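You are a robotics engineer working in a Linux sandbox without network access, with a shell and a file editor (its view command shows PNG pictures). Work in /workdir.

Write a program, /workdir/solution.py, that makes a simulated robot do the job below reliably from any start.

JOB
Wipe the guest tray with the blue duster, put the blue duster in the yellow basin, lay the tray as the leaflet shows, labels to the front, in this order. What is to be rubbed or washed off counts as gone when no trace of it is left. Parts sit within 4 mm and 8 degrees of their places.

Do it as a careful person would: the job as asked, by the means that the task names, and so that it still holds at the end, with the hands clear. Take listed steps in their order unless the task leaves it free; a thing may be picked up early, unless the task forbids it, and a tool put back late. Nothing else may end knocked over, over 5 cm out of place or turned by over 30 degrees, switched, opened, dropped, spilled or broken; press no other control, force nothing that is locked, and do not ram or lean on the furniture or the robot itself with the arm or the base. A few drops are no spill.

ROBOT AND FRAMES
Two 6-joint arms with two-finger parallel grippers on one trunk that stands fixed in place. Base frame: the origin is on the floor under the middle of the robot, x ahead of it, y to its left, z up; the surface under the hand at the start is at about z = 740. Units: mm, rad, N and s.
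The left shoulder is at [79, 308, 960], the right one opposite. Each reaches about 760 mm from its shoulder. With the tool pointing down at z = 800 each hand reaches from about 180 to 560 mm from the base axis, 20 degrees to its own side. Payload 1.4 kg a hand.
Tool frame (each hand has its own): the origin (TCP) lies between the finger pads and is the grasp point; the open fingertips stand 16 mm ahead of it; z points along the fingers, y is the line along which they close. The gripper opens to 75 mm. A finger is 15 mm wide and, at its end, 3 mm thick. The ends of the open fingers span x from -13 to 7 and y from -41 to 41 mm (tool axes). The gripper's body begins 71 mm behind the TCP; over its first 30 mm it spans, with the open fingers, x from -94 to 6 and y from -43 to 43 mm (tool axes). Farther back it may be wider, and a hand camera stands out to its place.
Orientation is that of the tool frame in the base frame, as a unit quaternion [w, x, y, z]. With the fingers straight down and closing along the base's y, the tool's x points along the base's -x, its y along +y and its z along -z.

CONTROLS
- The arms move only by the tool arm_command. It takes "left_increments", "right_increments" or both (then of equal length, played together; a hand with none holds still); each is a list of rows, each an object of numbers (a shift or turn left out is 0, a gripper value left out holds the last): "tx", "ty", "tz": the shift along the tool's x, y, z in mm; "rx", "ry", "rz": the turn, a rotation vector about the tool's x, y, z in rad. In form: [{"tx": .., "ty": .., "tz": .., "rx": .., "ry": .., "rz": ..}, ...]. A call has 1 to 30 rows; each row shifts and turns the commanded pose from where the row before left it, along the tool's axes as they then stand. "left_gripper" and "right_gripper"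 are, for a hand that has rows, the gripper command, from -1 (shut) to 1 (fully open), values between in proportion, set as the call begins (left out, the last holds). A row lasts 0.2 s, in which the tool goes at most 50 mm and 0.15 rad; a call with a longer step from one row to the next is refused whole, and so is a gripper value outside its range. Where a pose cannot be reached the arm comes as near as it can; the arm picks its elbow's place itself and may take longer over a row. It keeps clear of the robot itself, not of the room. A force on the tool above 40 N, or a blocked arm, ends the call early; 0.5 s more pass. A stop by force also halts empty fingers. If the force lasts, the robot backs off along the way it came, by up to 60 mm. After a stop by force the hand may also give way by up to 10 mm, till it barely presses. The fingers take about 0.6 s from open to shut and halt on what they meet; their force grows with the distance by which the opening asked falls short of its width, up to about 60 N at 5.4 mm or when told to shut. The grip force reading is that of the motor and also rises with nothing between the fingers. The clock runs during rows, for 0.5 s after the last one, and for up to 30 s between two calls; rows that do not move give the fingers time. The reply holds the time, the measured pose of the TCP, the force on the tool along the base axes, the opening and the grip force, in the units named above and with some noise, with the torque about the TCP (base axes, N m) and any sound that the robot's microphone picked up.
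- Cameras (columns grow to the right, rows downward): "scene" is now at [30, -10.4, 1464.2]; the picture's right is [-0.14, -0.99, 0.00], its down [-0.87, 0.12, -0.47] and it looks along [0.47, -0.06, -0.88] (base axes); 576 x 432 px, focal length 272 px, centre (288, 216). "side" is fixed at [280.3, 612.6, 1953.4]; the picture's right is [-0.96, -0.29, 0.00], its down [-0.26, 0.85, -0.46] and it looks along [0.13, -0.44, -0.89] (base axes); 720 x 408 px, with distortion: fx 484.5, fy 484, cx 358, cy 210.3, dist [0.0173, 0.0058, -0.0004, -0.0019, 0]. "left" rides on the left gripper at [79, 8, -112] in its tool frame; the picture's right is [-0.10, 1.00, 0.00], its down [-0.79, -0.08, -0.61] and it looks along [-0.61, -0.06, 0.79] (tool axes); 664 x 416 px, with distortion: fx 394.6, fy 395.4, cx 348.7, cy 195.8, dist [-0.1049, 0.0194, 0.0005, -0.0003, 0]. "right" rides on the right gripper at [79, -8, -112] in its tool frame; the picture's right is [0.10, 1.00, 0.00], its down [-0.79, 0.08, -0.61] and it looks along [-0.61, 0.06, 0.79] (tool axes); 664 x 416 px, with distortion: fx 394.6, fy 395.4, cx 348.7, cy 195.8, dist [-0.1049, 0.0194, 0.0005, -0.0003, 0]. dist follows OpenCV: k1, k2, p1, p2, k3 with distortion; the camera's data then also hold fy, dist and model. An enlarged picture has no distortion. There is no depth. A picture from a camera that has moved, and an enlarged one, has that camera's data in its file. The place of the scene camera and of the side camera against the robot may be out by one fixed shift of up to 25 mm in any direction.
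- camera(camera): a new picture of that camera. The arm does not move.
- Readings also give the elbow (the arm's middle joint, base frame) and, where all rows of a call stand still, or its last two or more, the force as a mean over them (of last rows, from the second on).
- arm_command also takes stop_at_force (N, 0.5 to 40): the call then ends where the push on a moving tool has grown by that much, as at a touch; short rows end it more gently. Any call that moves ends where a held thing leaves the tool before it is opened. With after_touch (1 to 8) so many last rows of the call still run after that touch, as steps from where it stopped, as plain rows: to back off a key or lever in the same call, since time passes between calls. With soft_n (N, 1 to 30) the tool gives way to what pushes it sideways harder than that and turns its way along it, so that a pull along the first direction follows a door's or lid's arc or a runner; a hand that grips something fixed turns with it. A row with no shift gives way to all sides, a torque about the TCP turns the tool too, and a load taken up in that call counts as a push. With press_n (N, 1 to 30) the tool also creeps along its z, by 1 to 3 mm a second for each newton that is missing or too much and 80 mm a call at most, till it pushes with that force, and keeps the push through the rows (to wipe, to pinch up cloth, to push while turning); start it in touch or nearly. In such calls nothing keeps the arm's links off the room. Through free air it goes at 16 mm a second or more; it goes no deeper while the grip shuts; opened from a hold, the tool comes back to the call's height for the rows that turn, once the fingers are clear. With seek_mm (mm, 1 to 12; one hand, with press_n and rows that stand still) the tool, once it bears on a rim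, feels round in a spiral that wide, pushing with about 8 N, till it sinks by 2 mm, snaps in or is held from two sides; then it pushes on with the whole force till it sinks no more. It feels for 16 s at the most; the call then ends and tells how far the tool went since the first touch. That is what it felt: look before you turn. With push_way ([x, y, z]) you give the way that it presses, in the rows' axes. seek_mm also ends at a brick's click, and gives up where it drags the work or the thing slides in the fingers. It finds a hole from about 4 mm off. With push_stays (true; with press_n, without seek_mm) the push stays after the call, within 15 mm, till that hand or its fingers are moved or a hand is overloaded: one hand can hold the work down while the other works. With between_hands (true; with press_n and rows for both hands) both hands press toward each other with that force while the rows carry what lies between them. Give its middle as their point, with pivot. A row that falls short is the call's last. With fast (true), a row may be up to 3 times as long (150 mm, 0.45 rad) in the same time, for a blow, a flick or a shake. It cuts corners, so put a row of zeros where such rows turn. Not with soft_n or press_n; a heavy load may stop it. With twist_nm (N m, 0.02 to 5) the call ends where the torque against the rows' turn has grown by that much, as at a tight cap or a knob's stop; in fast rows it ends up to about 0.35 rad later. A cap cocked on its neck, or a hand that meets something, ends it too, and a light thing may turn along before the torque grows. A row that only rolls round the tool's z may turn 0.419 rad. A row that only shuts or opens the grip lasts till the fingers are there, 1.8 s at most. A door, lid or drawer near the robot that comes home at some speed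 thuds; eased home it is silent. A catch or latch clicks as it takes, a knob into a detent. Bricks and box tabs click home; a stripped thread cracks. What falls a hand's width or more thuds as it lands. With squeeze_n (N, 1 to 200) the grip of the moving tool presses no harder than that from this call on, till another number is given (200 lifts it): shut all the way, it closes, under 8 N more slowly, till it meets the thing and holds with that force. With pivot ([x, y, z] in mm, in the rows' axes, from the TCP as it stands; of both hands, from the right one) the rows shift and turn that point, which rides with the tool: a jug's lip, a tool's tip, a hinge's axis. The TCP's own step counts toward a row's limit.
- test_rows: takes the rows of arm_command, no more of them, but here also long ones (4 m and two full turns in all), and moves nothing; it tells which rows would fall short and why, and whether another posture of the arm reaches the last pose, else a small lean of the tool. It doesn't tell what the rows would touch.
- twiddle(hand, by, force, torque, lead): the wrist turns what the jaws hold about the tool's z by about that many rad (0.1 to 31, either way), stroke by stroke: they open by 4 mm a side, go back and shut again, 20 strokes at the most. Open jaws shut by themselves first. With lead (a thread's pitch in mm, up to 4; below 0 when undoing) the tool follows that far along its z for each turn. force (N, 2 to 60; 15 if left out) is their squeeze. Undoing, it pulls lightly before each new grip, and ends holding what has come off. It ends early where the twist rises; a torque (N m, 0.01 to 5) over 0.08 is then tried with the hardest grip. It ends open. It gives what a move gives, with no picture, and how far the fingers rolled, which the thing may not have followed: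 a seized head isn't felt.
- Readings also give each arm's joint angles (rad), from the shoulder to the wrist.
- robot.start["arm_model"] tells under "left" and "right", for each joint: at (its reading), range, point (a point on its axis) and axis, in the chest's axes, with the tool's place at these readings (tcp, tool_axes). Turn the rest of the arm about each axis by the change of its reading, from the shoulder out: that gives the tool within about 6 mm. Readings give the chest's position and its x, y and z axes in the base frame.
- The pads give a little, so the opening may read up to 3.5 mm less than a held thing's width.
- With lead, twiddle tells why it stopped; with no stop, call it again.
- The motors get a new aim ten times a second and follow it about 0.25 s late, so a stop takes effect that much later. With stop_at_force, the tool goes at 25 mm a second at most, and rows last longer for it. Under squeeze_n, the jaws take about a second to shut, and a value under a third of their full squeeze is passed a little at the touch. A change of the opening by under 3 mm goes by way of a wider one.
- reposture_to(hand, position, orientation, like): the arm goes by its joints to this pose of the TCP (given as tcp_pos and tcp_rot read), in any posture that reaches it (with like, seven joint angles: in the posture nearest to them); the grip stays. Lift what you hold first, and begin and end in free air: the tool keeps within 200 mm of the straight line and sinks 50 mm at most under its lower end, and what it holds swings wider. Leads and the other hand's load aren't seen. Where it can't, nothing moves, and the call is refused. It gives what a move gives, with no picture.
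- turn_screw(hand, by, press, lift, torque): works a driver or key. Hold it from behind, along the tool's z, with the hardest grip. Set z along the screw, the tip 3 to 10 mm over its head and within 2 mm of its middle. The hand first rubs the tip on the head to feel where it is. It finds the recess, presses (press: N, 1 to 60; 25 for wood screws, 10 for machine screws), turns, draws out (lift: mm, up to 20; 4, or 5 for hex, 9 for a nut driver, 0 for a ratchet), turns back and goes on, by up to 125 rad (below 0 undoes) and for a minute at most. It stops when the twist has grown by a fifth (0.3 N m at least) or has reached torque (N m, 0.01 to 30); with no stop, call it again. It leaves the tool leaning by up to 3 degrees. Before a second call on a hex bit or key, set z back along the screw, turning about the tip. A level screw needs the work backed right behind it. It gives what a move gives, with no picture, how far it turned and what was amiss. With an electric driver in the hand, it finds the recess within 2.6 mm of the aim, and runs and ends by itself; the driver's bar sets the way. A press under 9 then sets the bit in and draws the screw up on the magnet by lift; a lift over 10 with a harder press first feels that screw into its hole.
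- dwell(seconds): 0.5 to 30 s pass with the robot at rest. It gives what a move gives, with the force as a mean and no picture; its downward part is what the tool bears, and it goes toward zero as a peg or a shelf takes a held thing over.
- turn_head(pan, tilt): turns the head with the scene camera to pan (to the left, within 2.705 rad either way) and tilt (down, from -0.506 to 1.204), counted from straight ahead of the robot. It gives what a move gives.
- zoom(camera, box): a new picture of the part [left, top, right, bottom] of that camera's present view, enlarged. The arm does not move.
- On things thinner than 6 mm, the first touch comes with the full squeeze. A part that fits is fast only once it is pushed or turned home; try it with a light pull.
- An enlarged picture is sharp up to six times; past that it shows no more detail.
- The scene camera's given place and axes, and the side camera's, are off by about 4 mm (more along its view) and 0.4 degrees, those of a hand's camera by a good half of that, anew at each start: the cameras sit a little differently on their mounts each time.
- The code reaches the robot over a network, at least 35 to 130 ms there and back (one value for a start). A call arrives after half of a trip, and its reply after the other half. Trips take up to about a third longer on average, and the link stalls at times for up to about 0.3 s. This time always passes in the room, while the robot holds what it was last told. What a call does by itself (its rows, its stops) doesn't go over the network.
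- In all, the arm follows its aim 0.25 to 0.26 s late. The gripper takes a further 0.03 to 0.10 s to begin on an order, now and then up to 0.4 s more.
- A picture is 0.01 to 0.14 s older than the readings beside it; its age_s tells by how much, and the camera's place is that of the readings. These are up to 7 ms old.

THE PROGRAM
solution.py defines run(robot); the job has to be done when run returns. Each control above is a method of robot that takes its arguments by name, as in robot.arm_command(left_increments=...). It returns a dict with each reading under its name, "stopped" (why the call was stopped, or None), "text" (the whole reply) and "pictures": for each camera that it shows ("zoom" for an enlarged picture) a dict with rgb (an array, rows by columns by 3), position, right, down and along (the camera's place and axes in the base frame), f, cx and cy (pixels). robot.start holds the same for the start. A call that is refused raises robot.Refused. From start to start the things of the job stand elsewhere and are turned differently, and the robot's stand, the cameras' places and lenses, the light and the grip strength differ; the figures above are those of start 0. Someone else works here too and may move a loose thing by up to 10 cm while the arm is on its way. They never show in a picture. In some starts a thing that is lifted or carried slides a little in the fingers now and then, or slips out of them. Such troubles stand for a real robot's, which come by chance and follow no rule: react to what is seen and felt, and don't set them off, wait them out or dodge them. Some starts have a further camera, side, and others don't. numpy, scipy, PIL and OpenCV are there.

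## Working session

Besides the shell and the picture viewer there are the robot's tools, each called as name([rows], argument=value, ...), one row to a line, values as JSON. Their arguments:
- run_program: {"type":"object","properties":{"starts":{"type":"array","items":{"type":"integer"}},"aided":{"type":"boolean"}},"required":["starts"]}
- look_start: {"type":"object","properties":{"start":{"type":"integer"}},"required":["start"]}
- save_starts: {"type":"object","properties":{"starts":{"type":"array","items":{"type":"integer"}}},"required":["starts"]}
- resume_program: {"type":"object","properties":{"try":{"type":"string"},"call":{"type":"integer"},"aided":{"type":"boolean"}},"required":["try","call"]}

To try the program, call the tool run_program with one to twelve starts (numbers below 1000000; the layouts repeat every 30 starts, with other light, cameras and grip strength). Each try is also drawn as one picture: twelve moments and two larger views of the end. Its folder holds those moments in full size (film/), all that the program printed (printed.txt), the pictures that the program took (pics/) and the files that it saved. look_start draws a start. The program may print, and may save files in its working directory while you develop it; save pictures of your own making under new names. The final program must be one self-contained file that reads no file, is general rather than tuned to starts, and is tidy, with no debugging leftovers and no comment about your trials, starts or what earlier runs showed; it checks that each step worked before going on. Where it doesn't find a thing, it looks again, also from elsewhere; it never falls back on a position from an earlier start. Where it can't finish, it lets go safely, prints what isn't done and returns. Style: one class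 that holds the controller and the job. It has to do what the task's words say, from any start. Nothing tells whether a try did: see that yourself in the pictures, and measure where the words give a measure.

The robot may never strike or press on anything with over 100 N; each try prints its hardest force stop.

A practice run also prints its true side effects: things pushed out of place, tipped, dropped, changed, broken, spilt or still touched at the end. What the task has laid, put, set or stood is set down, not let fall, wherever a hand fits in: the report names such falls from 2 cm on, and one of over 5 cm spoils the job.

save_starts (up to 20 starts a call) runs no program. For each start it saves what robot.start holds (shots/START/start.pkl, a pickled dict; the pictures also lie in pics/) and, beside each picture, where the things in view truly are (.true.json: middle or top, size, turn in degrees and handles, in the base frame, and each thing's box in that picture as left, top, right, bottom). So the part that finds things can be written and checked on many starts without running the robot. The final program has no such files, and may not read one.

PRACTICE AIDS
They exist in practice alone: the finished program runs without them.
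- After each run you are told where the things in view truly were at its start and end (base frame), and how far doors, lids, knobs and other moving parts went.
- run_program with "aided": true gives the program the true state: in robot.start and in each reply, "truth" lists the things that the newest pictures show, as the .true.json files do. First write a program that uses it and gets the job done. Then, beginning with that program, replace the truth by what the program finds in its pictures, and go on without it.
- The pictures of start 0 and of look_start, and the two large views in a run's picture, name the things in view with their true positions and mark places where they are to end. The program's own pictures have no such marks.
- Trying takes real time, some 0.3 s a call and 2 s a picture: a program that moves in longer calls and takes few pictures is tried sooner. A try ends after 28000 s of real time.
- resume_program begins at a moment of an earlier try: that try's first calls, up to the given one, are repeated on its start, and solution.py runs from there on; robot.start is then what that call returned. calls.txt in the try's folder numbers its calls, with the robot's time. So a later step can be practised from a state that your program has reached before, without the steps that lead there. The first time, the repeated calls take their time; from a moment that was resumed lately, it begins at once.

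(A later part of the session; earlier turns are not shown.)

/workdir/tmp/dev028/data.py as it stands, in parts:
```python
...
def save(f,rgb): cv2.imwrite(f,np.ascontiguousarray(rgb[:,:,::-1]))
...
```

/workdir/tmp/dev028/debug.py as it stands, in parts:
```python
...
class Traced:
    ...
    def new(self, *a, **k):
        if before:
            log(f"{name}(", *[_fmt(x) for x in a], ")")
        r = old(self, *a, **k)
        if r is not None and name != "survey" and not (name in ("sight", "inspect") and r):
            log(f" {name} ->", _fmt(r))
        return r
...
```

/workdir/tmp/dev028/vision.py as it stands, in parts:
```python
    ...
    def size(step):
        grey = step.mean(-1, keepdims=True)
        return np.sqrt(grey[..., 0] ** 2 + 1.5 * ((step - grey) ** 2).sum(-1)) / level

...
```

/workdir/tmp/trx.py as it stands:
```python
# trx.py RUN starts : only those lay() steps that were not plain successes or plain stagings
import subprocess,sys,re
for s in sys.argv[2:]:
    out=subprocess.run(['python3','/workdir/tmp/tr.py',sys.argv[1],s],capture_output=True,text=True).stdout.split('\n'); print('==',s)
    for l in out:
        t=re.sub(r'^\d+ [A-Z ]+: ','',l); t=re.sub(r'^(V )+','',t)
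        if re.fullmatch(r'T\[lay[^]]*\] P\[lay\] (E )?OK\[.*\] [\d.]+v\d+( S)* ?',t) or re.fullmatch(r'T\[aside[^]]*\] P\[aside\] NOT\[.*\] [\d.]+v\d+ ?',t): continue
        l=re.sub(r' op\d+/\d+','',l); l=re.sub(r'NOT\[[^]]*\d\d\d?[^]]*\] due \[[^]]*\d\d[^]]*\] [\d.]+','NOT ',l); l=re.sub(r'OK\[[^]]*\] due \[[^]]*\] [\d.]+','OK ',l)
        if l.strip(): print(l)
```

View /workdir/runs/028_start105/film.png

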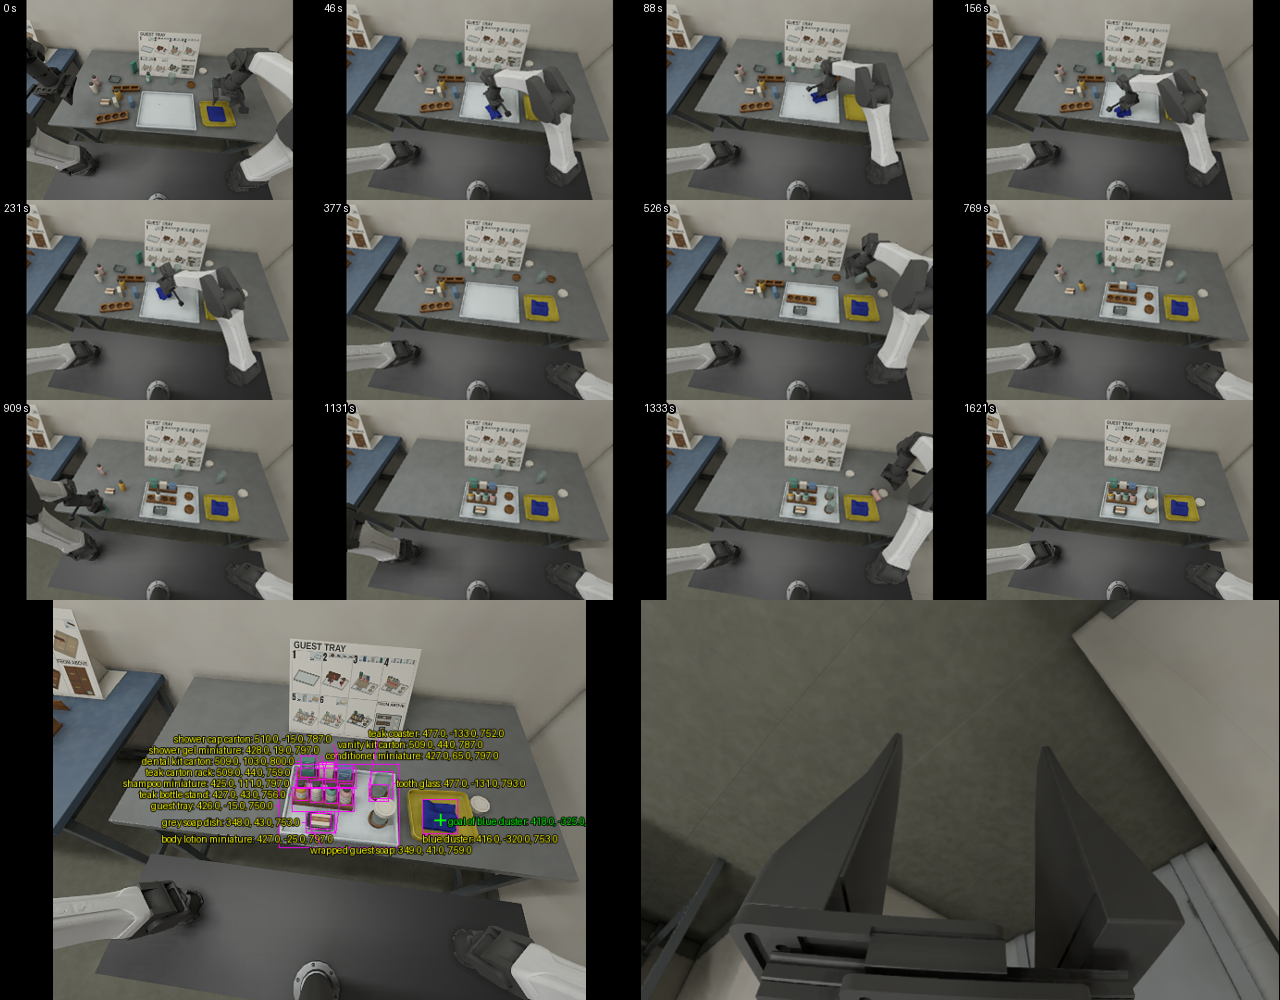

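```bash
cd /workdir && cat tmp/ends.py; python3 tmp/trx.py 028 109 104 102 101; grep -n "LAID" runs/028_start109/trace.txt | grep -i "dish\|soap"; grep -n "LAID" runs/028_start104/trace.txt | grep -i "rack\|cap"
```

```text
# ends.py RUN starts : true end errors in the tray's frame (from the last aided truth)
from reg import *
run=sys.argv[1]; W=make_things(); allE=[]
for s in sys.argv[2:]:
    F=sorted(glob.glob(f'/workdir/runs/{run}_start{s}/v*scene.pkl')); m=pickle.load(open(F[-1],'rb')); tr={NAME[k]:v for k,v in m['truth'].items() if k in NAME}
    E0=m['things']['tray']; y=np.radians(tr['tray']['yaw']); y=heading(E0)+wrap(y-heading(E0),np.pi); W['tray'].T=flat(*tp(tr['tray'])[:2],740,y); out=[]
    for n,t in tr.items():
        ks=[k for k in W if W[k].holder and (k==n or n in('coaster','glass') and k.endswith(n))]
        if not ks: continue
        e,k=min((np.linalg.norm(due_pose(W[k])[:2,3]-tp(t)[:2]),k) for k in ks)
        d=0 if n in('coaster','glass') else np.degrees(wrap(np.radians(t['yaw'])-y,2*np.pi if W[k].label is not None else np.pi))
        allE.append((k,e,d))
        if e>2.6 or abs(d)>4: out.append(f'{k} {e:.1f}mm {d:.0f}deg')
    print(s,*out,sep=' | ')
print(np.percentile([a[1] for a in allE],[50,90,99]).round(1))
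== 109
S T[> )] P[aside] S 
182 SOAP DISH: T[lay L c6.9 w4 tilt45] P[lay] ixv037 P[lay] OK v040 
219 BACK COASTER: NOT v041 
232 BACK COASTER: S F(back coasterv042) T[lay R c5.8 w60 tilt45] P[lay] NOT[1.5 2 0 ] due [ 2 -1.5] 0.7v048 
273 BACK COASTER: T[nudge R c2.8 w60 tilt0] Txv050 OK v050 
368 SOAP DISH: T[nudge L c2.7 w4 tilt0] Txv065 OK v065 
398 SHOWER CAP: T[lay L c1.7 w22 tilt30] P[lay] E E E OK v081 
476 SOAP DISH: T[nudge L c2.7 w4 tilt0] Txv082 OK v082 
484 CARTON RACK: T[nudge L c4.8 w40 tilt10] Txv083 OK v083 
492 BACK COASTER: T[nudge R c2.8 w60 tilt0] Txv084 OK v084 
500 VANITY KIT: T[lay L c2.9 w22 tilt20] Txv085 OK v085 
536 DENTAL KIT: T[lay L c0.5 w22 tilt20] P[lay] E NOT[-1.3 1.1 0 ] due [0.1 3.6] 0.2v096 
581 SOAP DISH: T[nudge L c2.7 w4 tilt0] Txv097 OK v097 
587 VANITY KIT: T[lay L c3.8 w22 tilt25] Txv098 OK v098 
653 SOAP DISH: T[nudge L c2.7 w4 tilt0] Txv107 OK v107 S 
878 SOAP: T[lay L c2.4 w58 tilt5] P[lay] P[lay] P[aside] NOT v153 
941 BOTTLE STAND: T[nudge L c7.1 w52 tilt30] Txv154 OK v154 
947 SOAP: T[lay L c2.6 w38 tilt10] P[lay] NOT[ 1 -1.6 0 ] due [ 3.1 -0.1] 0.0v160 
984 SOAP: OK v160 
1053 SOAP: T[aside L c11.4 w38 tilt3] Txv172 OK v172 
1108 BOTTLE STAND: T[nudge L c6.7 w52 tilt25] Txv180 OK v180 
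1119 SOAP DISH: V NOT[-1.4 8 0 ] due [8 1.4] 0.4v181 
1131 SHAMPOO: T[lay L c0.0 w35 tilt5] Txv182 OK v182 
1138 SOAP: T[lay R c9.0 w58 tilt20] Txv183 OK v183 
1150 SHAMPOO: OK v183 
1152 SOAP DISH: V NOT[3.8 8.2 0 ] due [ 8.2 -3.8] 0.5v184 
1275 FRONT GLASS: T[lay R c0.0 w53 tilt0] Txv203 OK v203 
1304 SOAP DISH: T[aside R c4.5 w59 tilt0] P[aside] NOT[-0.7 5.4 0 ] due [5.4 0.7] 0.1v211 S 
1400 BOTTLE STAND: T[nudge L c6.1 w52 tilt25] Txv225 OK v225 
1408 SHAMPOO: OK v225 
1410 SOAP DISH: T[nudge R c13.1 w4 tilt25] Txv226 OK v226 
1419 SHAMPOO: T[lay L c0.0 w35 tilt0] Txv227 OK v227 S
== 104
S T[> )] P[aside] S T[> )] P[aside] S T[> )] P[aside] S 
212 CARTON RACK: T[nudge L c3.6 w40 tilt0] Txv043 OK v043 
250 CARTON RACK: T[nudge L c3.8 w40 tilt0] Txv050 OK v050 
457 FRONT COASTER: T[nudge L c2.8 w60 tilt0] OK v087 
614 SHOWER CAP: OK v110 
656 SHOWER CAP: OK v117 
699 BOTTLE STAND: T[nudge L c3.1 w52 tilt0] Txv125 OK v125 
705 BODY LOTION: T[lay L c0.7 w24 tilt5] P[lay] E NOT[-1.2 1.4 -0 ] due [3.8 1.7] 0.5v135 
772 DENTAL KIT: T[lay L c0.0 w22 tilt0] Txv136 OK v136 
779 SHOWER GEL: OK v136 
827 DENTAL KIT: T[lay L c0.0 w22 tilt0] Txv144 OK v144 
836 SOAP DISH: T[nudge R c3.2 w4 tilt0] Txv145 OK v145 S 
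972 SHOWER CAP: T[lay L c0.0 w22 tilt0] Txv167 OK v167 S 
1054 SHOWER CAP: T[lay L c0.0 w22 tilt0] Txv181 OK v181 S
== 102
S T[> )] P[aside] S T[> )] P[aside] S T[> )] P[aside] S 
532 SHAMPOO: V V T[lay L c0.0 w35 tilt0] P[lay] E NOT[ 0 -0.3 0 ] due [-0.2 0.4] 6.8v110 
584 SHAMPOO: V OK v111 
591 VANITY KIT: T[lay L c0.1 w22 tilt5] Txv112 OK v112 
598 DENTAL KIT: OK v112 
649 VANITY KIT: T[lay L c0.1 w22 tilt5] Txv121 OK v121 
658 DENTAL KIT: OK v121 S 
704 VANITY KIT: OK v127 S 
713 SOAP: T[lay L c4.0 w58 tilt5] P[lay] P[lay] OK v137 
811 FRONT GLASS: T[lay R c0.0 w53 tilt0] P[lay] <<ng left the tool; the commanded pose is now the measured one>> F(front glassv146) 
826 FRONT GLASS: S T[lay R c0.0 w53 tilt0] P[lay] E OK v154 S 
955 SOAP DISH: T[nudge R c17.4 w4 tilt30] Txv166 OK v166 
964 SHOWER CAP: T[lay L c0.0 w22 tilt0] Txv167 OK v167 
1051 SOAP DISH: V NOT[2.6 2.7 0 ] due [ 2.9 -2.5] 0.3v180 
1066 SHOWER CAP: T[lay L c0.0 w22 tilt0] Txv181 OK v181 
1100 SOAP DISH: T[nudge R c17.0 w4 tilt25] Txv186 OK v186 
1111 VANITY KIT: T[lay L c0.1 w22 tilt5] Txv187 OK v187 
1155 SHOWER CAP: T[lay L c0.0 w22 tilt0] Txv194 OK v194 
1162 VANITY KIT: T[lay L c0.1 w22 tilt5] Txv195 OK v195 S
== 101
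S T[> )] P[aside] S 
339 SHOWER CAP: T[lay L c0.1 w22 tilt10] P[lay] E E OK v074 
750 FRONT GLASS: T[lay R c0.0 w53 tilt0] F(front glassv131) sxv131 Txv131 
762 FRONT GLASS: S T[lay R c0.4 w53 tilt20] P[lay] E OK v140 S 
218: LAID soap dish [-0.8  1.2  0. ] due [1.2 0.8] 0.9
373: LAID soap dish [-0.8 -1.1  0. ] due [-1.1  0.8] 0.3
483: LAID soap dish [-0.5 -1.   0. ] due [-1.   0.5] 0.7
586: LAID soap dish [-0.5 -1.   0. ] due [-1.   0.5] 0.5
658: LAID soap dish [-0.6 -1.3  0. ] due [-1.3  0.6] 0.5
940: NOT LAID soap [-218.9  -76.2   -8. ] due [-73.7 218.9] 59.0
983: NOT LAID soap [ 1.  -1.6  0. ] due [ 3.1 -0.1] 0.0
985: LAID soap [ 1.  -1.6  0. ] due [ 3.1 -0.1] 0.0
1063: LAID soap [ 0.6 -1.5  0. ] due [ 2.9 -0.2] 0.3
1130: NOT LAID soap dish [-1.4  8.   0. ] due [8.  1.4] 0.4
1149: LAID soap [ 0.4 -3.2 -0. ] due [3.4 0.2] 0.8
1165: NOT LAID soap dish [3.8 8.2 0. ] due [ 8.2 -3.8] 0.5
1191: NOT LAID soap [-180.   -69.4   -8. ] due [-62.9 176.5] 179.5
1226: LAID soap [ 1.  -2.2  0. ] due [ 2.4 -0.4] 0.5
1252: NOT LAID soap dish [-0.5  4.5  0. ] due [4.5 0.6] 0.4
1274: NOT LAID soap dish [-0.5  4.5  0. ] due [4.5 0.6] 0.4
1303: NOT LAID soap dish [-0.7  5.4  0. ] due [5.4 0.7] 0.1
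1326: NOT LAID soap dish [-0.7  5.4  0. ] due [5.4 0.7] 0.1
1418: LAID soap dish [-0.   3.6  0. ] due [3.6 0.1] 0.1
187: LAID carton rack [-0.7  1.5  0. ] due [1.5 0.7] 0.2
217: LAID carton rack [-1.5  1.7  0. ] due [1.7 1.4] 0.2
258: LAID carton rack [-1.3  1.8  0. ] due [1.8 1.2] 0.1
399: NOT LAID shower cap [-248.8   21.2   -9. ] due [ 24.7 251.1] 179.9
456: LAID shower cap [0.1 0.6 0. ] due [-0.6 -0.3] 0.5
615: LAID shower cap [-0.3  0.7  0. ] due [1.7 2.6] 1.0
657: LAID shower cap [0.  0.8 0. ] due [2.  2.4] 0.9
981: LAID shower cap [-0.4  0.6  0. ] due [1.7 2.4] 0.1
1066: LAID shower cap [-1.   0.5  0. ] due [1.7 2.6] 0.0
```

```bash
cd /workdir && cat tmp/tr.py; sed -n '1105,1232p' runs/028_start105/trace.txt | grep -v "^  #" | cut -c1-200
```

```text
import re,sys
run,s=sys.argv[1:3]
a=int(sys.argv[3]) if len(sys.argv)>3 else 0
b=int(sys.argv[4]) if len(sys.argv)>4 else 10**9
L=open(f'/workdir/runs/{run}_start{s}/trace.txt').read().split('\n')
out=[];last=''
for i,l in enumerate(L,1):
    if not a<=i<=b: continue
    m=re.match(r'  look (v\d+)|  overview (v\d+)',l)
    if m: last=m.group(1) or m.group(2)
    t=None
    if l.startswith('lay('): t=f'\n{i} {l[5:-2].upper()}:'
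    elif l.startswith('take('): t='T['+re.sub(r'take\( [a-z ]+ <| to \[.*','',l).replace('cost ','c').replace('left','L').replace('right','R').replace('set aside','aside')+']'
    elif l.startswith('put('): t='P['+('lay' if '<lay' in l else 'aside')+']'
    elif 'take -> False' in l: t='Tx'+last
    elif 'enter -> False' in l: t='ex'
    elif 'enter -> True' in l: t='E'
    elif 'inspect -> False' in l: t='ix'+last
    elif 'sight -> False' in l: t='sx'+last
    elif l.startswith('survey'): t='S'
    elif l.startswith('visit'): t='V'
    elif 'FORGET' in l: t='F('+l.split('FORGET ')[1].split(' [')[0]+last+')'
    elif 'LYING' in l: t='LYING'+last
    elif 'LAID' in l: t=('NOT' if 'NOT' in l else 'OK')+re.sub(r'\s+',' ',l[l.index('['):]).replace('. ',' ')+last
    elif l.startswith('give_back'): t='GIVEBACK'
    elif 'left the' in l or 'slip' in l or 'thud' in l.lower(): t='<<'+l[-60:]+'>>'
    if t: out.append(t)
print(' '.join(out))
lay( back cover )
 hindrances -> []
fetch( back cover )
take( body lotion <borrow right w24 tilt0> )
  look v180_right_body_lotion <sup 0.71 n800 [ 0.9 -0.3  1. ] [ 3. -1.  0.]>  body lotion:0.90[ 0.2 -0.3] 
   label body lotion [-0.  1.]
  look v181_right_body_lotion <sup 0.73 n682 [-0.7  0.  -0.2] [-1. -1.  1.]>  body lotion:0.89[ 0.1 -0.1] 
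   label body lotion [-0.  1.]
 settle -> 0
 take -> True
hook( back cover <hook right cost 2.0 way [-90.  -2.   0.] q [ 0.   1.3  0.8 -0.1  0.  -0.1]> )
  look v182_right_body_lotion <sup 0.92 n36 [-0.3  0.4 -1.5] [2. 3. 0.]>  back cover:1.15[1.2 0.5] 
survey( )
  overview v183_scene
   label conditioner [60.  1.]
   label shower gel [-142.    1.]
   label shampoo [173.   1.]
   fit back cover <sup 0.00 n78 [-0.1 -0.  -0. ] [ 0. -0.  0.]>
   FORGET back cover [ 795. -282.  740.]
   fit front cover <sup 0.00 n0 [0. 0. 0.] [0. 0. 0.]>
   find back cover:[ 694. -280.  748.]
put( <set aside right cost 3.2 w23 op23/43 tilt61 to [ 460. -450.  740.]> )
  look v184_right_body_lotion <sup 0.68 n581 [ 0.7 -1.3  1.8] [-1. -5. -4.]>  
   grip [-1.  -0.4 -0.  -0.1 -0.6 -0. ] KNOWN
  look v185_right_body_lotion <sup 0.71 n641 [-0.4  0.8 -0.6] [ 5.  1. -0.]>  body lotion:0.92[-0.4 -1.4] 
   label body lotion [-0.  2.]
 put -> True
 fetch -> True
 NOT LAID back cover [154.9 216.  -82.2] due [ 218.4 -149.3] 1.1
lay( body lotion )
take( body lotion <lay right cost 0.2 w35 op59/55 tilt10 to [425. -23. 749.]> )
  look v186_right_body_lotion <sup 0.71 n586 [-0.2  0.7 -0.3] [3. 1. 0.]>  body lotion:0.89[ 0.  -0.1] front glass:0.54[0. 0.] 
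   label body lotion [1. 2.]
  look v187_right_body_lotion <sup 0.77 n471 [1.1 0.  0.5] [-0. -5.  0.]>  body lotion:0.94[ 0.2 -0.2] 
   label body lotion [1. 2.]
 settle -> 1
 take -> True
put( <lay right cost 0.2 w34 op34/54 tilt9 to [425. -23. 749.]> )
   FORGET body lotion [ 461. -440.  861.]
 put -> False
lay( back cover )
take( back cover <set aside right cost 6.8 w59 op75/75 tilt40 to [ 475. -465.  740.]> )
   strayed back cover [ 691. -280.  748.] [ -0.   0. 100.] 
  look v188_right_back_cover <sup 0.85 n76 [-0.2  0.1  0.6] [ 1. -1. -0.]>  back cover:1.07[-3.  0.] 
   strayed back cover [ 693. -280.  748.] [ -0.   0. 100.] 
  look v189_right_back_cover <sup 0.83 n75 [ 0.1  0.1 -0.7] [0. 1. 0.]>  back cover:1.03[1.8 0. ] 
 settle -> 1
 take -> True
put( <set aside right cost 1.1 w59 op59/75 tilt40 to [ 475. -465.  740.]> )
  look v190_right_back_cover <sup 0.50 n102 [ 1.3  2.5 -0.4] [ 3. -2.  5.]>  
   grip [ 0.2 -0.5  0.3  0.2  0.8 -0.5] KNOWN
  look v191_right_back_cover <sup 0.36 n171 [0.5 0.2 0.1] [-2.  2.  2.]> UNPLACED back cover:0.04[0. 0.] front cover:0.20[0. 0.] DISTURBED
   FORGET back cover [ 475. -465.  740.]
 sight -> False
 put -> True
lay( back cover )
survey( )
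  overview v192_scene
   label conditioner [60.  1.]
   label shower gel [-142.    1.]
   label shampoo [173.   1.]
   find body lotion:[ 530. -426.  757.]LYING[96. 29. -0.] back cover:[ 215. -476.  769.]LYING[-93. -37.   0.]
fetch( back cover )
 fetch -> False
take( back cover <lay right cost 7.7 w59 op75/75 tilt25 to [ 475. -129.  822.]> )
   fit body lotion <sup 0.44 n73 [-0.8  1.2 -0. ] [ 0. -0.  5.]>
   fit back cover <sup 0.13 n76 [-10.2  -4.6  -0. ] [   0.   -0. -173.]>
  look v193_right_back_cover <sup 0.48 n441 [1.  0.3 0.8] [-1.  1. -2.]>  body lotion:0.54[0. 0.] back cover:0.09[0. 0.] DISTURBED
   FORGET back cover [ 222. -473.  769.]
 sight -> False
 take -> False
lay( back cover )
survey( )
  overview v194_scene
   label conditioner [59.  1.]
   label shower gel [-142.    1.]
   label shampoo [174.   1.]
   find back cover:[ 215. -475.  769.]LYING[93. 36. -0.]
take( back cover <lay right cost 17.1 w59 op75/75 tilt45 to [ 475. -129.  822.]> )
  look v195_right_back_cover <sup 0.34 n150 [ 0.7  0.5 -0.2] [ 1. -3.  0.]> UNPLACED back cover:0.01[0. 0.] DISTURBED
   FORGET back cover [ 208. -478.  769.]
 sight -> False
 take -> False
lay( front cover )
survey( )
  overview v196_scene
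   label conditioner [59.  1.]
   label shower gel [-142.    1.]
```

```bash
cd /workdir && cat tmp/at.py tmp/sh.py; sed -n '1151,1192p' runs/028_start105/trace.txt | cut -c1-220; rm -f tmp/a.png; python3 - <<'E'
from PIL import Image
import glob
fs=[glob.glob(f'runs/028_start105/v{k}_*.jpg')[0] for k in (190,191)]
ims=[Image.open(f) for f in fs]
s=Image.open(glob.glob('runs/028_start105/v192_*.jpg')[0]); print(s.size,[i.size for i in ims])
W=sum(i.size[0] for i in ims); 
c=s.crop((int(s.size[0]*.6),int(s.size[1]*.2),s.size[0],int(s.size[1]*.8)))
out=Image.new('RGB',(max(W,c.size[0]),ims[0].size[1]+c.size[1]))
x=0
for i in ims: out.paste(i,(x,0)); x+=i.size[0]
out.paste(c,(0,ims[0].size[1])); out.save('tmp/a.png'); print(out.size)
E
```

```text
# at.py RUN start:NNN|last:x,y[:half mm] ... : crops round a place, raw beside overlay
from views import *
run=sys.argv[1]; tiles=[]
for a in sys.argv[2:]:
    s,n,xy,*k=a.split(':')
    f=sorted(glob.glob(f'/workdir/runs/{run}_start{s}/v*scene.jpg'))[-1] if n=='last' else glob.glob(f'/workdir/runs/{run}_start{s}/v{int(n):03d}_*.jpg')[0]
    v,W,m,st=load_view(f)
    px,dp=project(v,np.r_[[float(c) for c in xy.split(',')],770]); r=int((float(k[0]) if k else 110)*v.f/dp); S=300/(2*r)
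    M=np.array([[S,0,150-S*px[0]],[0,S,150-S*px[1]]]); im=cv2.warpAffine(v.rgb*200/np.percentile(v.rgb,98),M,(300,300),flags=cv2.INTER_CUBIC).clip(0,255).astype(np.uint8); ov=im.copy()
    T=[x for x in W.values() if x.T is not None and x.shape is not DUSTER]; e=visible_edges(v,T,T+v.blinds)
    for p in e.pixels@M[:,:2].T+M[:,2]: cv2.circle(ov,tuple(np.rint(p).astype(int).tolist()),1,(255,0,0),-1)
    cv2.putText(im,a+' '+os.path.basename(f)[:4],(3,12),0,.4,(255,0,0)); tiles.append(np.hstack([im,ov]))
if len(tiles)%2: tiles.append(0*tiles[0])
cv2.imwrite('/workdir/tmp/a.png',np.vstack([np.hstack(tiles[k:k+2]) for k in range(0,len(tiles),2)])[:,:,::-1])
# usage: sh.py rundir scale pattern...  -> tmp/a.png
from load import *
d=sorted(glob.glob('/workdir/runs/'+sys.argv[1]+'*'))[-1]; sc=float(sys.argv[2]); I=[]
for p in sys.argv[3:]:
    for f in sorted(glob.glob(f'{d}/v*{p}*.jpg')):
        im=cv2.imread(f)[:,:,::-1]; im=cv2.resize((255*(im/255)**0.75).astype('u1'),None,fx=sc,fy=sc,interpolation=cv2.INTER_AREA)
        cv2.putText(im,os.path.basename(f)[:-4],(4,14),0,0.5,(255,0,0),1,cv2.LINE_AA); I.append(im)
save('/workdir/tmp/a.png',sheet(I))
lay( body lotion )
take( body lotion <lay right cost 0.2 w35 op59/55 tilt10 to [425. -23. 749.]> )
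  #773 1321.3 arm right_i=4 tcp [ 459. -444.  886.] lag [  4.  11. -18.  19.  11.   9.] F [-2.4, 0.0, -0.1] gap 43.0 
  look v186_right_body_lotion <sup 0.71 n586 [-0.2  0.7 -0.3] [3. 1. 0.]>  body lotion:0.89[ 0.  -0.1] front glass:0.54[0. 0.] 
   label body lotion [1. 2.]
  #775 1322.8 arm right_g=0.57 right_i=4 tcp [ 464. -451.  859.] lag [ 3. 16.  3. -1. 10.  3.] F [0.3, 0.1, -0.1] gap 58.9 
  look v187_right_body_lotion <sup 0.77 n471 [1.1 0.  0.5] [-0. -5.  0.]>  body lotion:0.94[ 0.2 -0.2] 
   label body lotion [1. 2.]
  #777 1324.6 arm right_i=5 tcp [ 464. -453.  808.] lag [ -7.  11.  11. -11.   1.  -9.] F [0.2, 1.1, 0.6] gap 58.9 
  #778 1325.6 arm right_i=2 tcp [ 464. -453.  807.] lag [-6. -0. -4.  4. -9. -3.] F [0.6, -0.7, -0.5] gap 58.9 
 settle -> 1
  #779 1328.3 arm squeeze=20.0 right_g=-1.0 right_i=2 tcp [ 463. -452.  806.] lag [-6. -1. -5.  2. -1. -4.] F [-0.5, -0.9, 0.2] gap 34.3 
 take -> True
put( <lay right cost 0.2 w34 op34/54 tilt9 to [425. -23. 749.]> )
  #780 1330.5 arm right_i=30 tcp [ 464. -438.  927.] lag [ 675. -104.  142. -154. -304. 2961.] F [-1.7, 1.4, -1.7] gap 16.8 stopped in row 8 (right hand): the held thing left the tool; the commanded pose is now the measu
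   FORGET body lotion [ 461. -440.  861.]
 put -> False
lay( back cover )
take( back cover <set aside right cost 6.8 w59 op75/75 tilt40 to [ 475. -465.  740.]> )
  #782 1333.6 rep hand=right like=[-0.18006009414012497, 0.8065229030001935, 0.0, 0.9432514949214592, 1.4939525919103258, 1.71605814918939, -1.2030135275277558] tcp [ 464. -440.  928.] lag [ 1. -2. -1.  4.  1. -1.] F [0.
  #783 1336.8 arm right_i=13 tcp [ 577. -273.  871.] lag [  2.   9.  -1.  -1. -11.   2.] F [1.3, -0.2, 0.8] gap 0.1 
   strayed back cover [ 691. -280.  748.] [ -0.   0. 100.] 
  look v188_right_back_cover <sup 0.85 n76 [-0.2  0.1  0.6] [ 1. -1. -0.]>  back cover:1.07[-3.  0.] 
  #785 1339.9 arm right_g=1.0 right_i=12 tcp [ 691. -284.  778.] lag [-3. 22. -1.  4. -5. -5.] F [1.4, 0.6, 1.5] gap 74.8 
   strayed back cover [ 693. -280.  748.] [ -0.   0. 100.] 
  look v189_right_back_cover <sup 0.83 n75 [ 0.1  0.1 -0.7] [0. 1. 0.]>  back cover:1.03[1.8 0. ] 
  #787 1341.4 arm right_i=3 tcp [ 688. -283.  755.] lag [  6.  19.   2. -12.   5.   9.] F [0.6, 0.0, -0.1] gap 74.8 
  #788 1342.3 arm right_i=2 tcp [ 689. -281.  755.] lag [  2.  -1.   2. -11.  -9.   0.] F [-2.8, 0.3, 0.0] gap 74.8 
 settle -> 1
  #789 1344.5 arm squeeze=9.0 right_g=-1.0 right_i=2 tcp [ 689. -280.  756.] lag [ 1.  2. -3. -8. -2.  0.] F [-0.3, 0.0, -1.6] gap 58.9 
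 take -> True
put( <set aside right cost 1.1 w59 op59/75 tilt40 to [ 475. -465.  740.]> )
  #790 1349.8 arm right_i=23 tcp [ 474. -460.  805.] lag [ -3.  13.  12. -11.   7.   9.] F [1.3, -0.4, 0.3] gap 58.9 
  look v190_right_back_cover <sup 0.50 n102 [ 1.3  2.5 -0.4] [ 3. -2.  5.]>  
   grip [ 0.2 -0.5  0.3  0.2  0.8 -0.5] KNOWN
  #792 1352.0 arm right_i=6 tcp [ 481. -458.  772.] lag [  1.  45.  11.  -8. -16.   5.] F [-0.8, 1.2, 6.1] gap 58.3 
  #793 1353.1 arm right_g=1.0 right_i=2 tcp [ 478. -458.  764.] lag [  0.  26.  10.  -5. -20.   0.] F [0.4, -0.3, 2.1] gap 74.9 
  #794 1354.1 arm right_i=2 tcp [ 476. -458.  778.] lag [  2. -16. -18.  11.  -2.   1.] F [0.1, 0.4, -0.5] gap 74.9 
  look v191_right_back_cover <sup 0.36 n171 [0.5 0.2 0.1] [-2.  2.  2.]> UNPLACED back cover:0.04[0. 0.] front cover:0.20[0. 0.] DISTURBED
   FORGET back cover [ 475. -465.  740.]
 sight -> False
 put -> True
(2304, 1296) [(664, 415), (664, 415)]
(1328, 1192)
```

View /workdir/tmp/a.png

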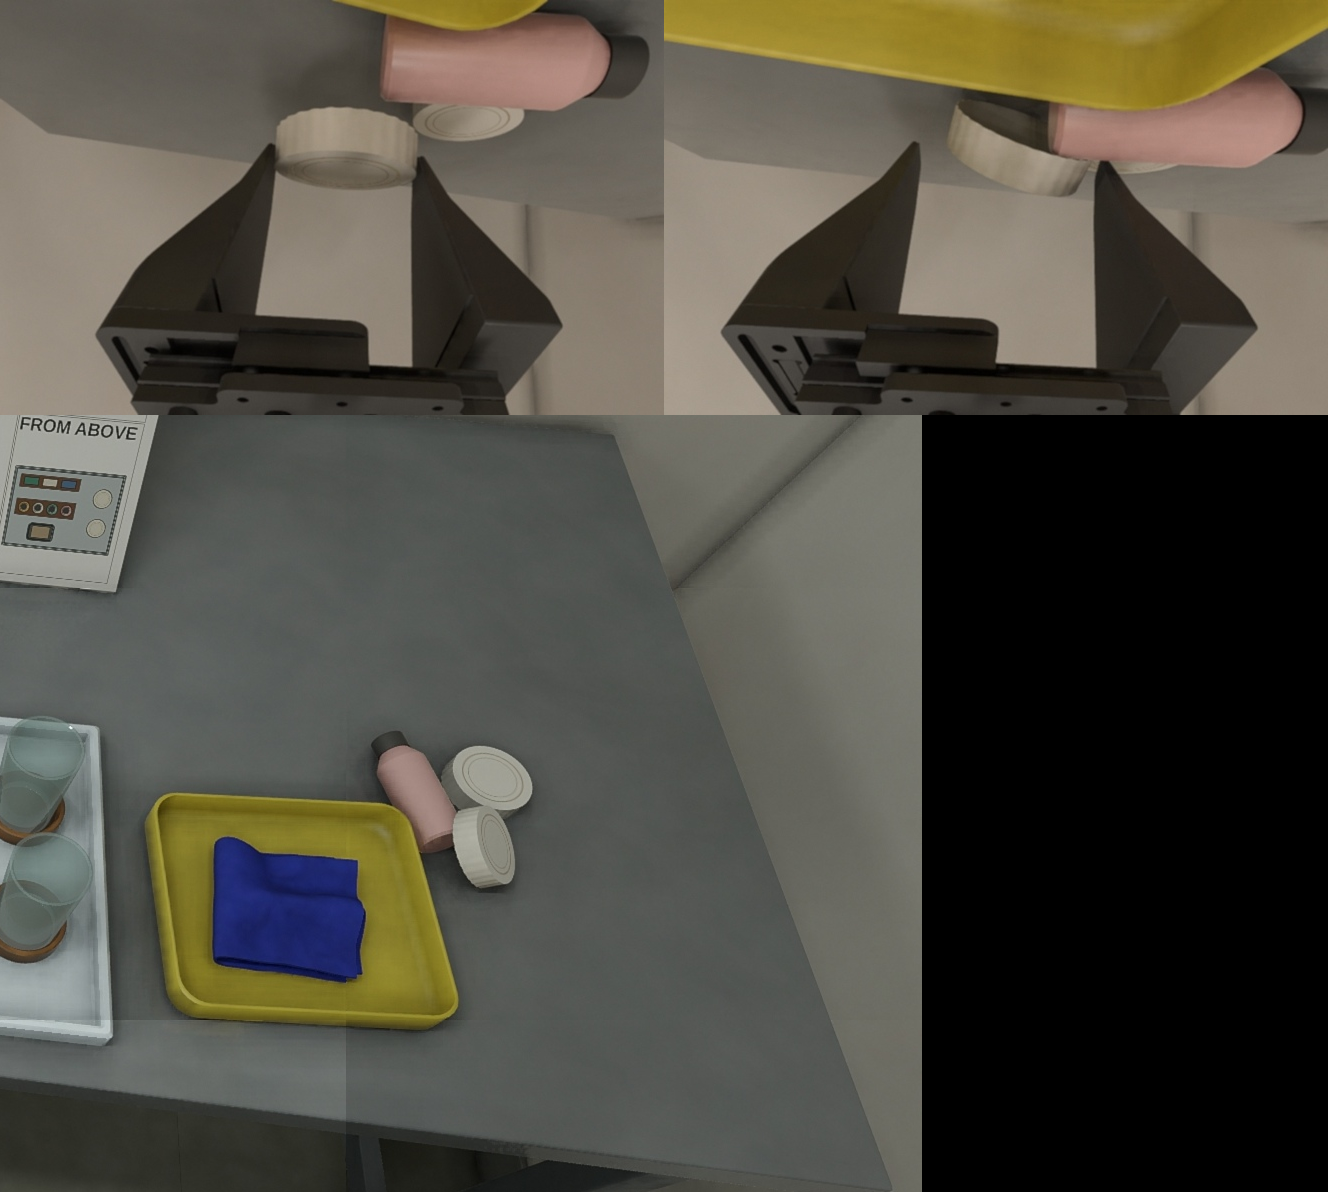

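```bash
cd /workdir && sed -n '1232,1480p' runs/028_start105/trace.txt | grep -v "^  #\|label\|grip \|settle" | cut -c1-200 | grep -n -i "cover\|find\|lay(" | tail -50; cat tmp/sim.py; rm -f tmp/a.png; ./py ../tmp/at.py 028 105:last:475,-465 105:230:475,-465
```

```text
1:   find back cover:-
2:visit( back cover )
3:   fit back cover <sup 0.05 n68 [11.2  4.1 -0. ] [  -0.    0. -101.]>
4:  look v197_right_back_cover <sup 0.03 n68 [ 0.3  0.3 -0.1] [ 1. -1.  0.]> UNPLACED back cover:0.04[0. 0.] 
5:   FORGET back cover [ 208. -478.  769.]
9:   find back cover:-
11:   find back cover:-
13:   find back cover:-
15:   find back cover:-
17:   find back cover:-
19:   find back cover:[ 798. -208.  776.]LEANS[  1. -97. -24.]
20:take( front cover <lay right cost 1.2 w59 op75/75 tilt10 to [ 380. -132.  822.]> )
21:  look v204_right_front_cover <sup 0.67 n284 [ 1.2 -0.1  4. ] [-5. -6. -2.]>  front cover:1.23[-0.9  0.2] 
22:  look v205_right_front_cover <sup 0.69 n237 [-0.2 -1.5 -0.8] [-4.  1.  0.]>  front cover:1.08[ 0.3 -0.3] 
25:  look v206_right_front_cover <sup 0.68 n411 [-1.1 -0.3 -0.9] [-2.  5. -1.]>  front glass:1.54[-0.1 -0.3] 
27:  look v207_right_front_cover <sup 0.70 n406 [-0.9 -0.3  0.3] [-0.  3.  1.]>  front glass:1.42[-0.2 -0.3] 
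30:  look v208_right_front_cover <sup 0.67 n360 [0.8 0.6 0.4] [ 1. -1.  1.]>  front glass:1.63[ 0.  -0.1] 
32:  look v209_right_front_cover <sup 0.67 n480 [0.  0.5 0. ] [-1.  1.  1.]>  front cover:0.74[ 0.1 -0.6] 
34: LAID front cover [ 1.7 -0.4  0. ] due [-1.2 -1.9] 0.0
35:lay( body lotion )
38:  look v210_right_body_lotion <sup 0.51 n489 [ 1.4 -0.6  0.6] [-1. -1. -3.]>  body lotion:0.67[0.8 0. ] back cover:0.22[0. 0.] 
42:  look v211_right_body_lotion <sup 0.51 n493 [-0.1  0.3  0.4] [ 1.  3. -1.]>  body lotion:0.67[0.3 0.1] back cover:0.18[0. 0.] 
57:lay( body lotion )
70:   fit back cover <sup 0.27 n51 [-3.2 12.4 17.4] [495.  -3.  -5.]>
71:  look v218_right_body_lotion <sup 0.59 n1068 [ 0.  -0.9 -0.8] [ 3.  0. -2.]>  tray:0.53[0. 0.] bottle stand:1.15[-2.2 -0.8] body lotion:0.91[1.9 2. ] back cover:0.20[0. 0.] 
82:lay( body lotion )
108:lay( back cover )
110:fetch( back cover )
112:visit( back cover )
113:  look v230_right_back_cover <sup 0.68 n23 [-1.9  1.6 -4.3] [ 0. 10.  4.]> UNPLACED back cover:0.85[0. 0.] 
115: NOT LAID back cover [ 77.6 320.8 -44.5] due [322.5 -69.8] 2.5
116:lay( back cover )
118:fetch( back cover )
120:visit( back cover )
121:  look v231_right_back_cover <sup 0.74 n21 [-1.7  1.9 -3.7] [1. 9. 5.]> UNPLACED back cover:0.93[0. 0.] 
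123: NOT LAID back cover [ 77.6 320.8 -44.5] due [322.5 -69.8] 2.5
124:lay( back cover )
126:fetch( back cover )
128:visit( back cover )
129:  look v232_right_back_cover <sup 0.76 n21 [-1.7  1.9 -3.8] [1. 9. 5.]> UNPLACED back cover:0.95[0. 0.] 
131: NOT LAID back cover [ 77.6 320.8 -44.5] due [322.5 -69.8] 2.5
132:lay( back cover )
134:fetch( back cover )
136:visit( back cover )
137:  look v233_right_back_cover <sup 0.76 n21 [-1.5  1.9 -3.4] [1. 8. 5.]> UNPLACED back cover:0.95[0. 0.] 
139: NOT LAID back cover [ 77.6 320.8 -44.5] due [322.5 -69.8] 2.5
from views import *
def arms_at(m=None,side=None):
    st=pickle.load(open('/workdir/shots/0/start.pkl','rb')); A=[make_arm(n,st) for n in SIDES]
    for a in A:
        a.q=PARKED*[a.side,1,1,1,1,1]
        if m is not None and a.name==side: a.q=m['q']; a.gap=m['gap']
    return A
def world(run,s,k):
    f=glob.glob(f'/workdir/runs/{run}_start{s}/v{k:03d}*.jpg')[0]; v,W,m,st=load_view(f)
    m2=pickle.load(open(sorted(glob.glob(f'/workdir/runs/{run}_start{s}/v002*.pkl'))[0],'rb'))
    O=[apply(T,W[n].shape.skin[:,:3]) for n,T in m2['things'].items() if T is not None and n!='leaflet']
    return v,W,m,st,ConvexHull(np.vstack(O)[:,:2]).equations,arms_at(m,os.path.basename(f).split('_')[1])
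def fmt(v): return None if v is None else f"<{v.kind} {v.arm.name} cost {v.cost:.1f} w{v.width:.0f} op{v.opening:.0f}/{v.release:.0f} drop {v.drop} tilt{np.degrees(np.arccos(np.clip(-v.tool[2, 2], -1, 1))):.0f} q{readings_for(v.arm,v.tool).round(2)} to {v.target[:3, 3].round()}>"
```

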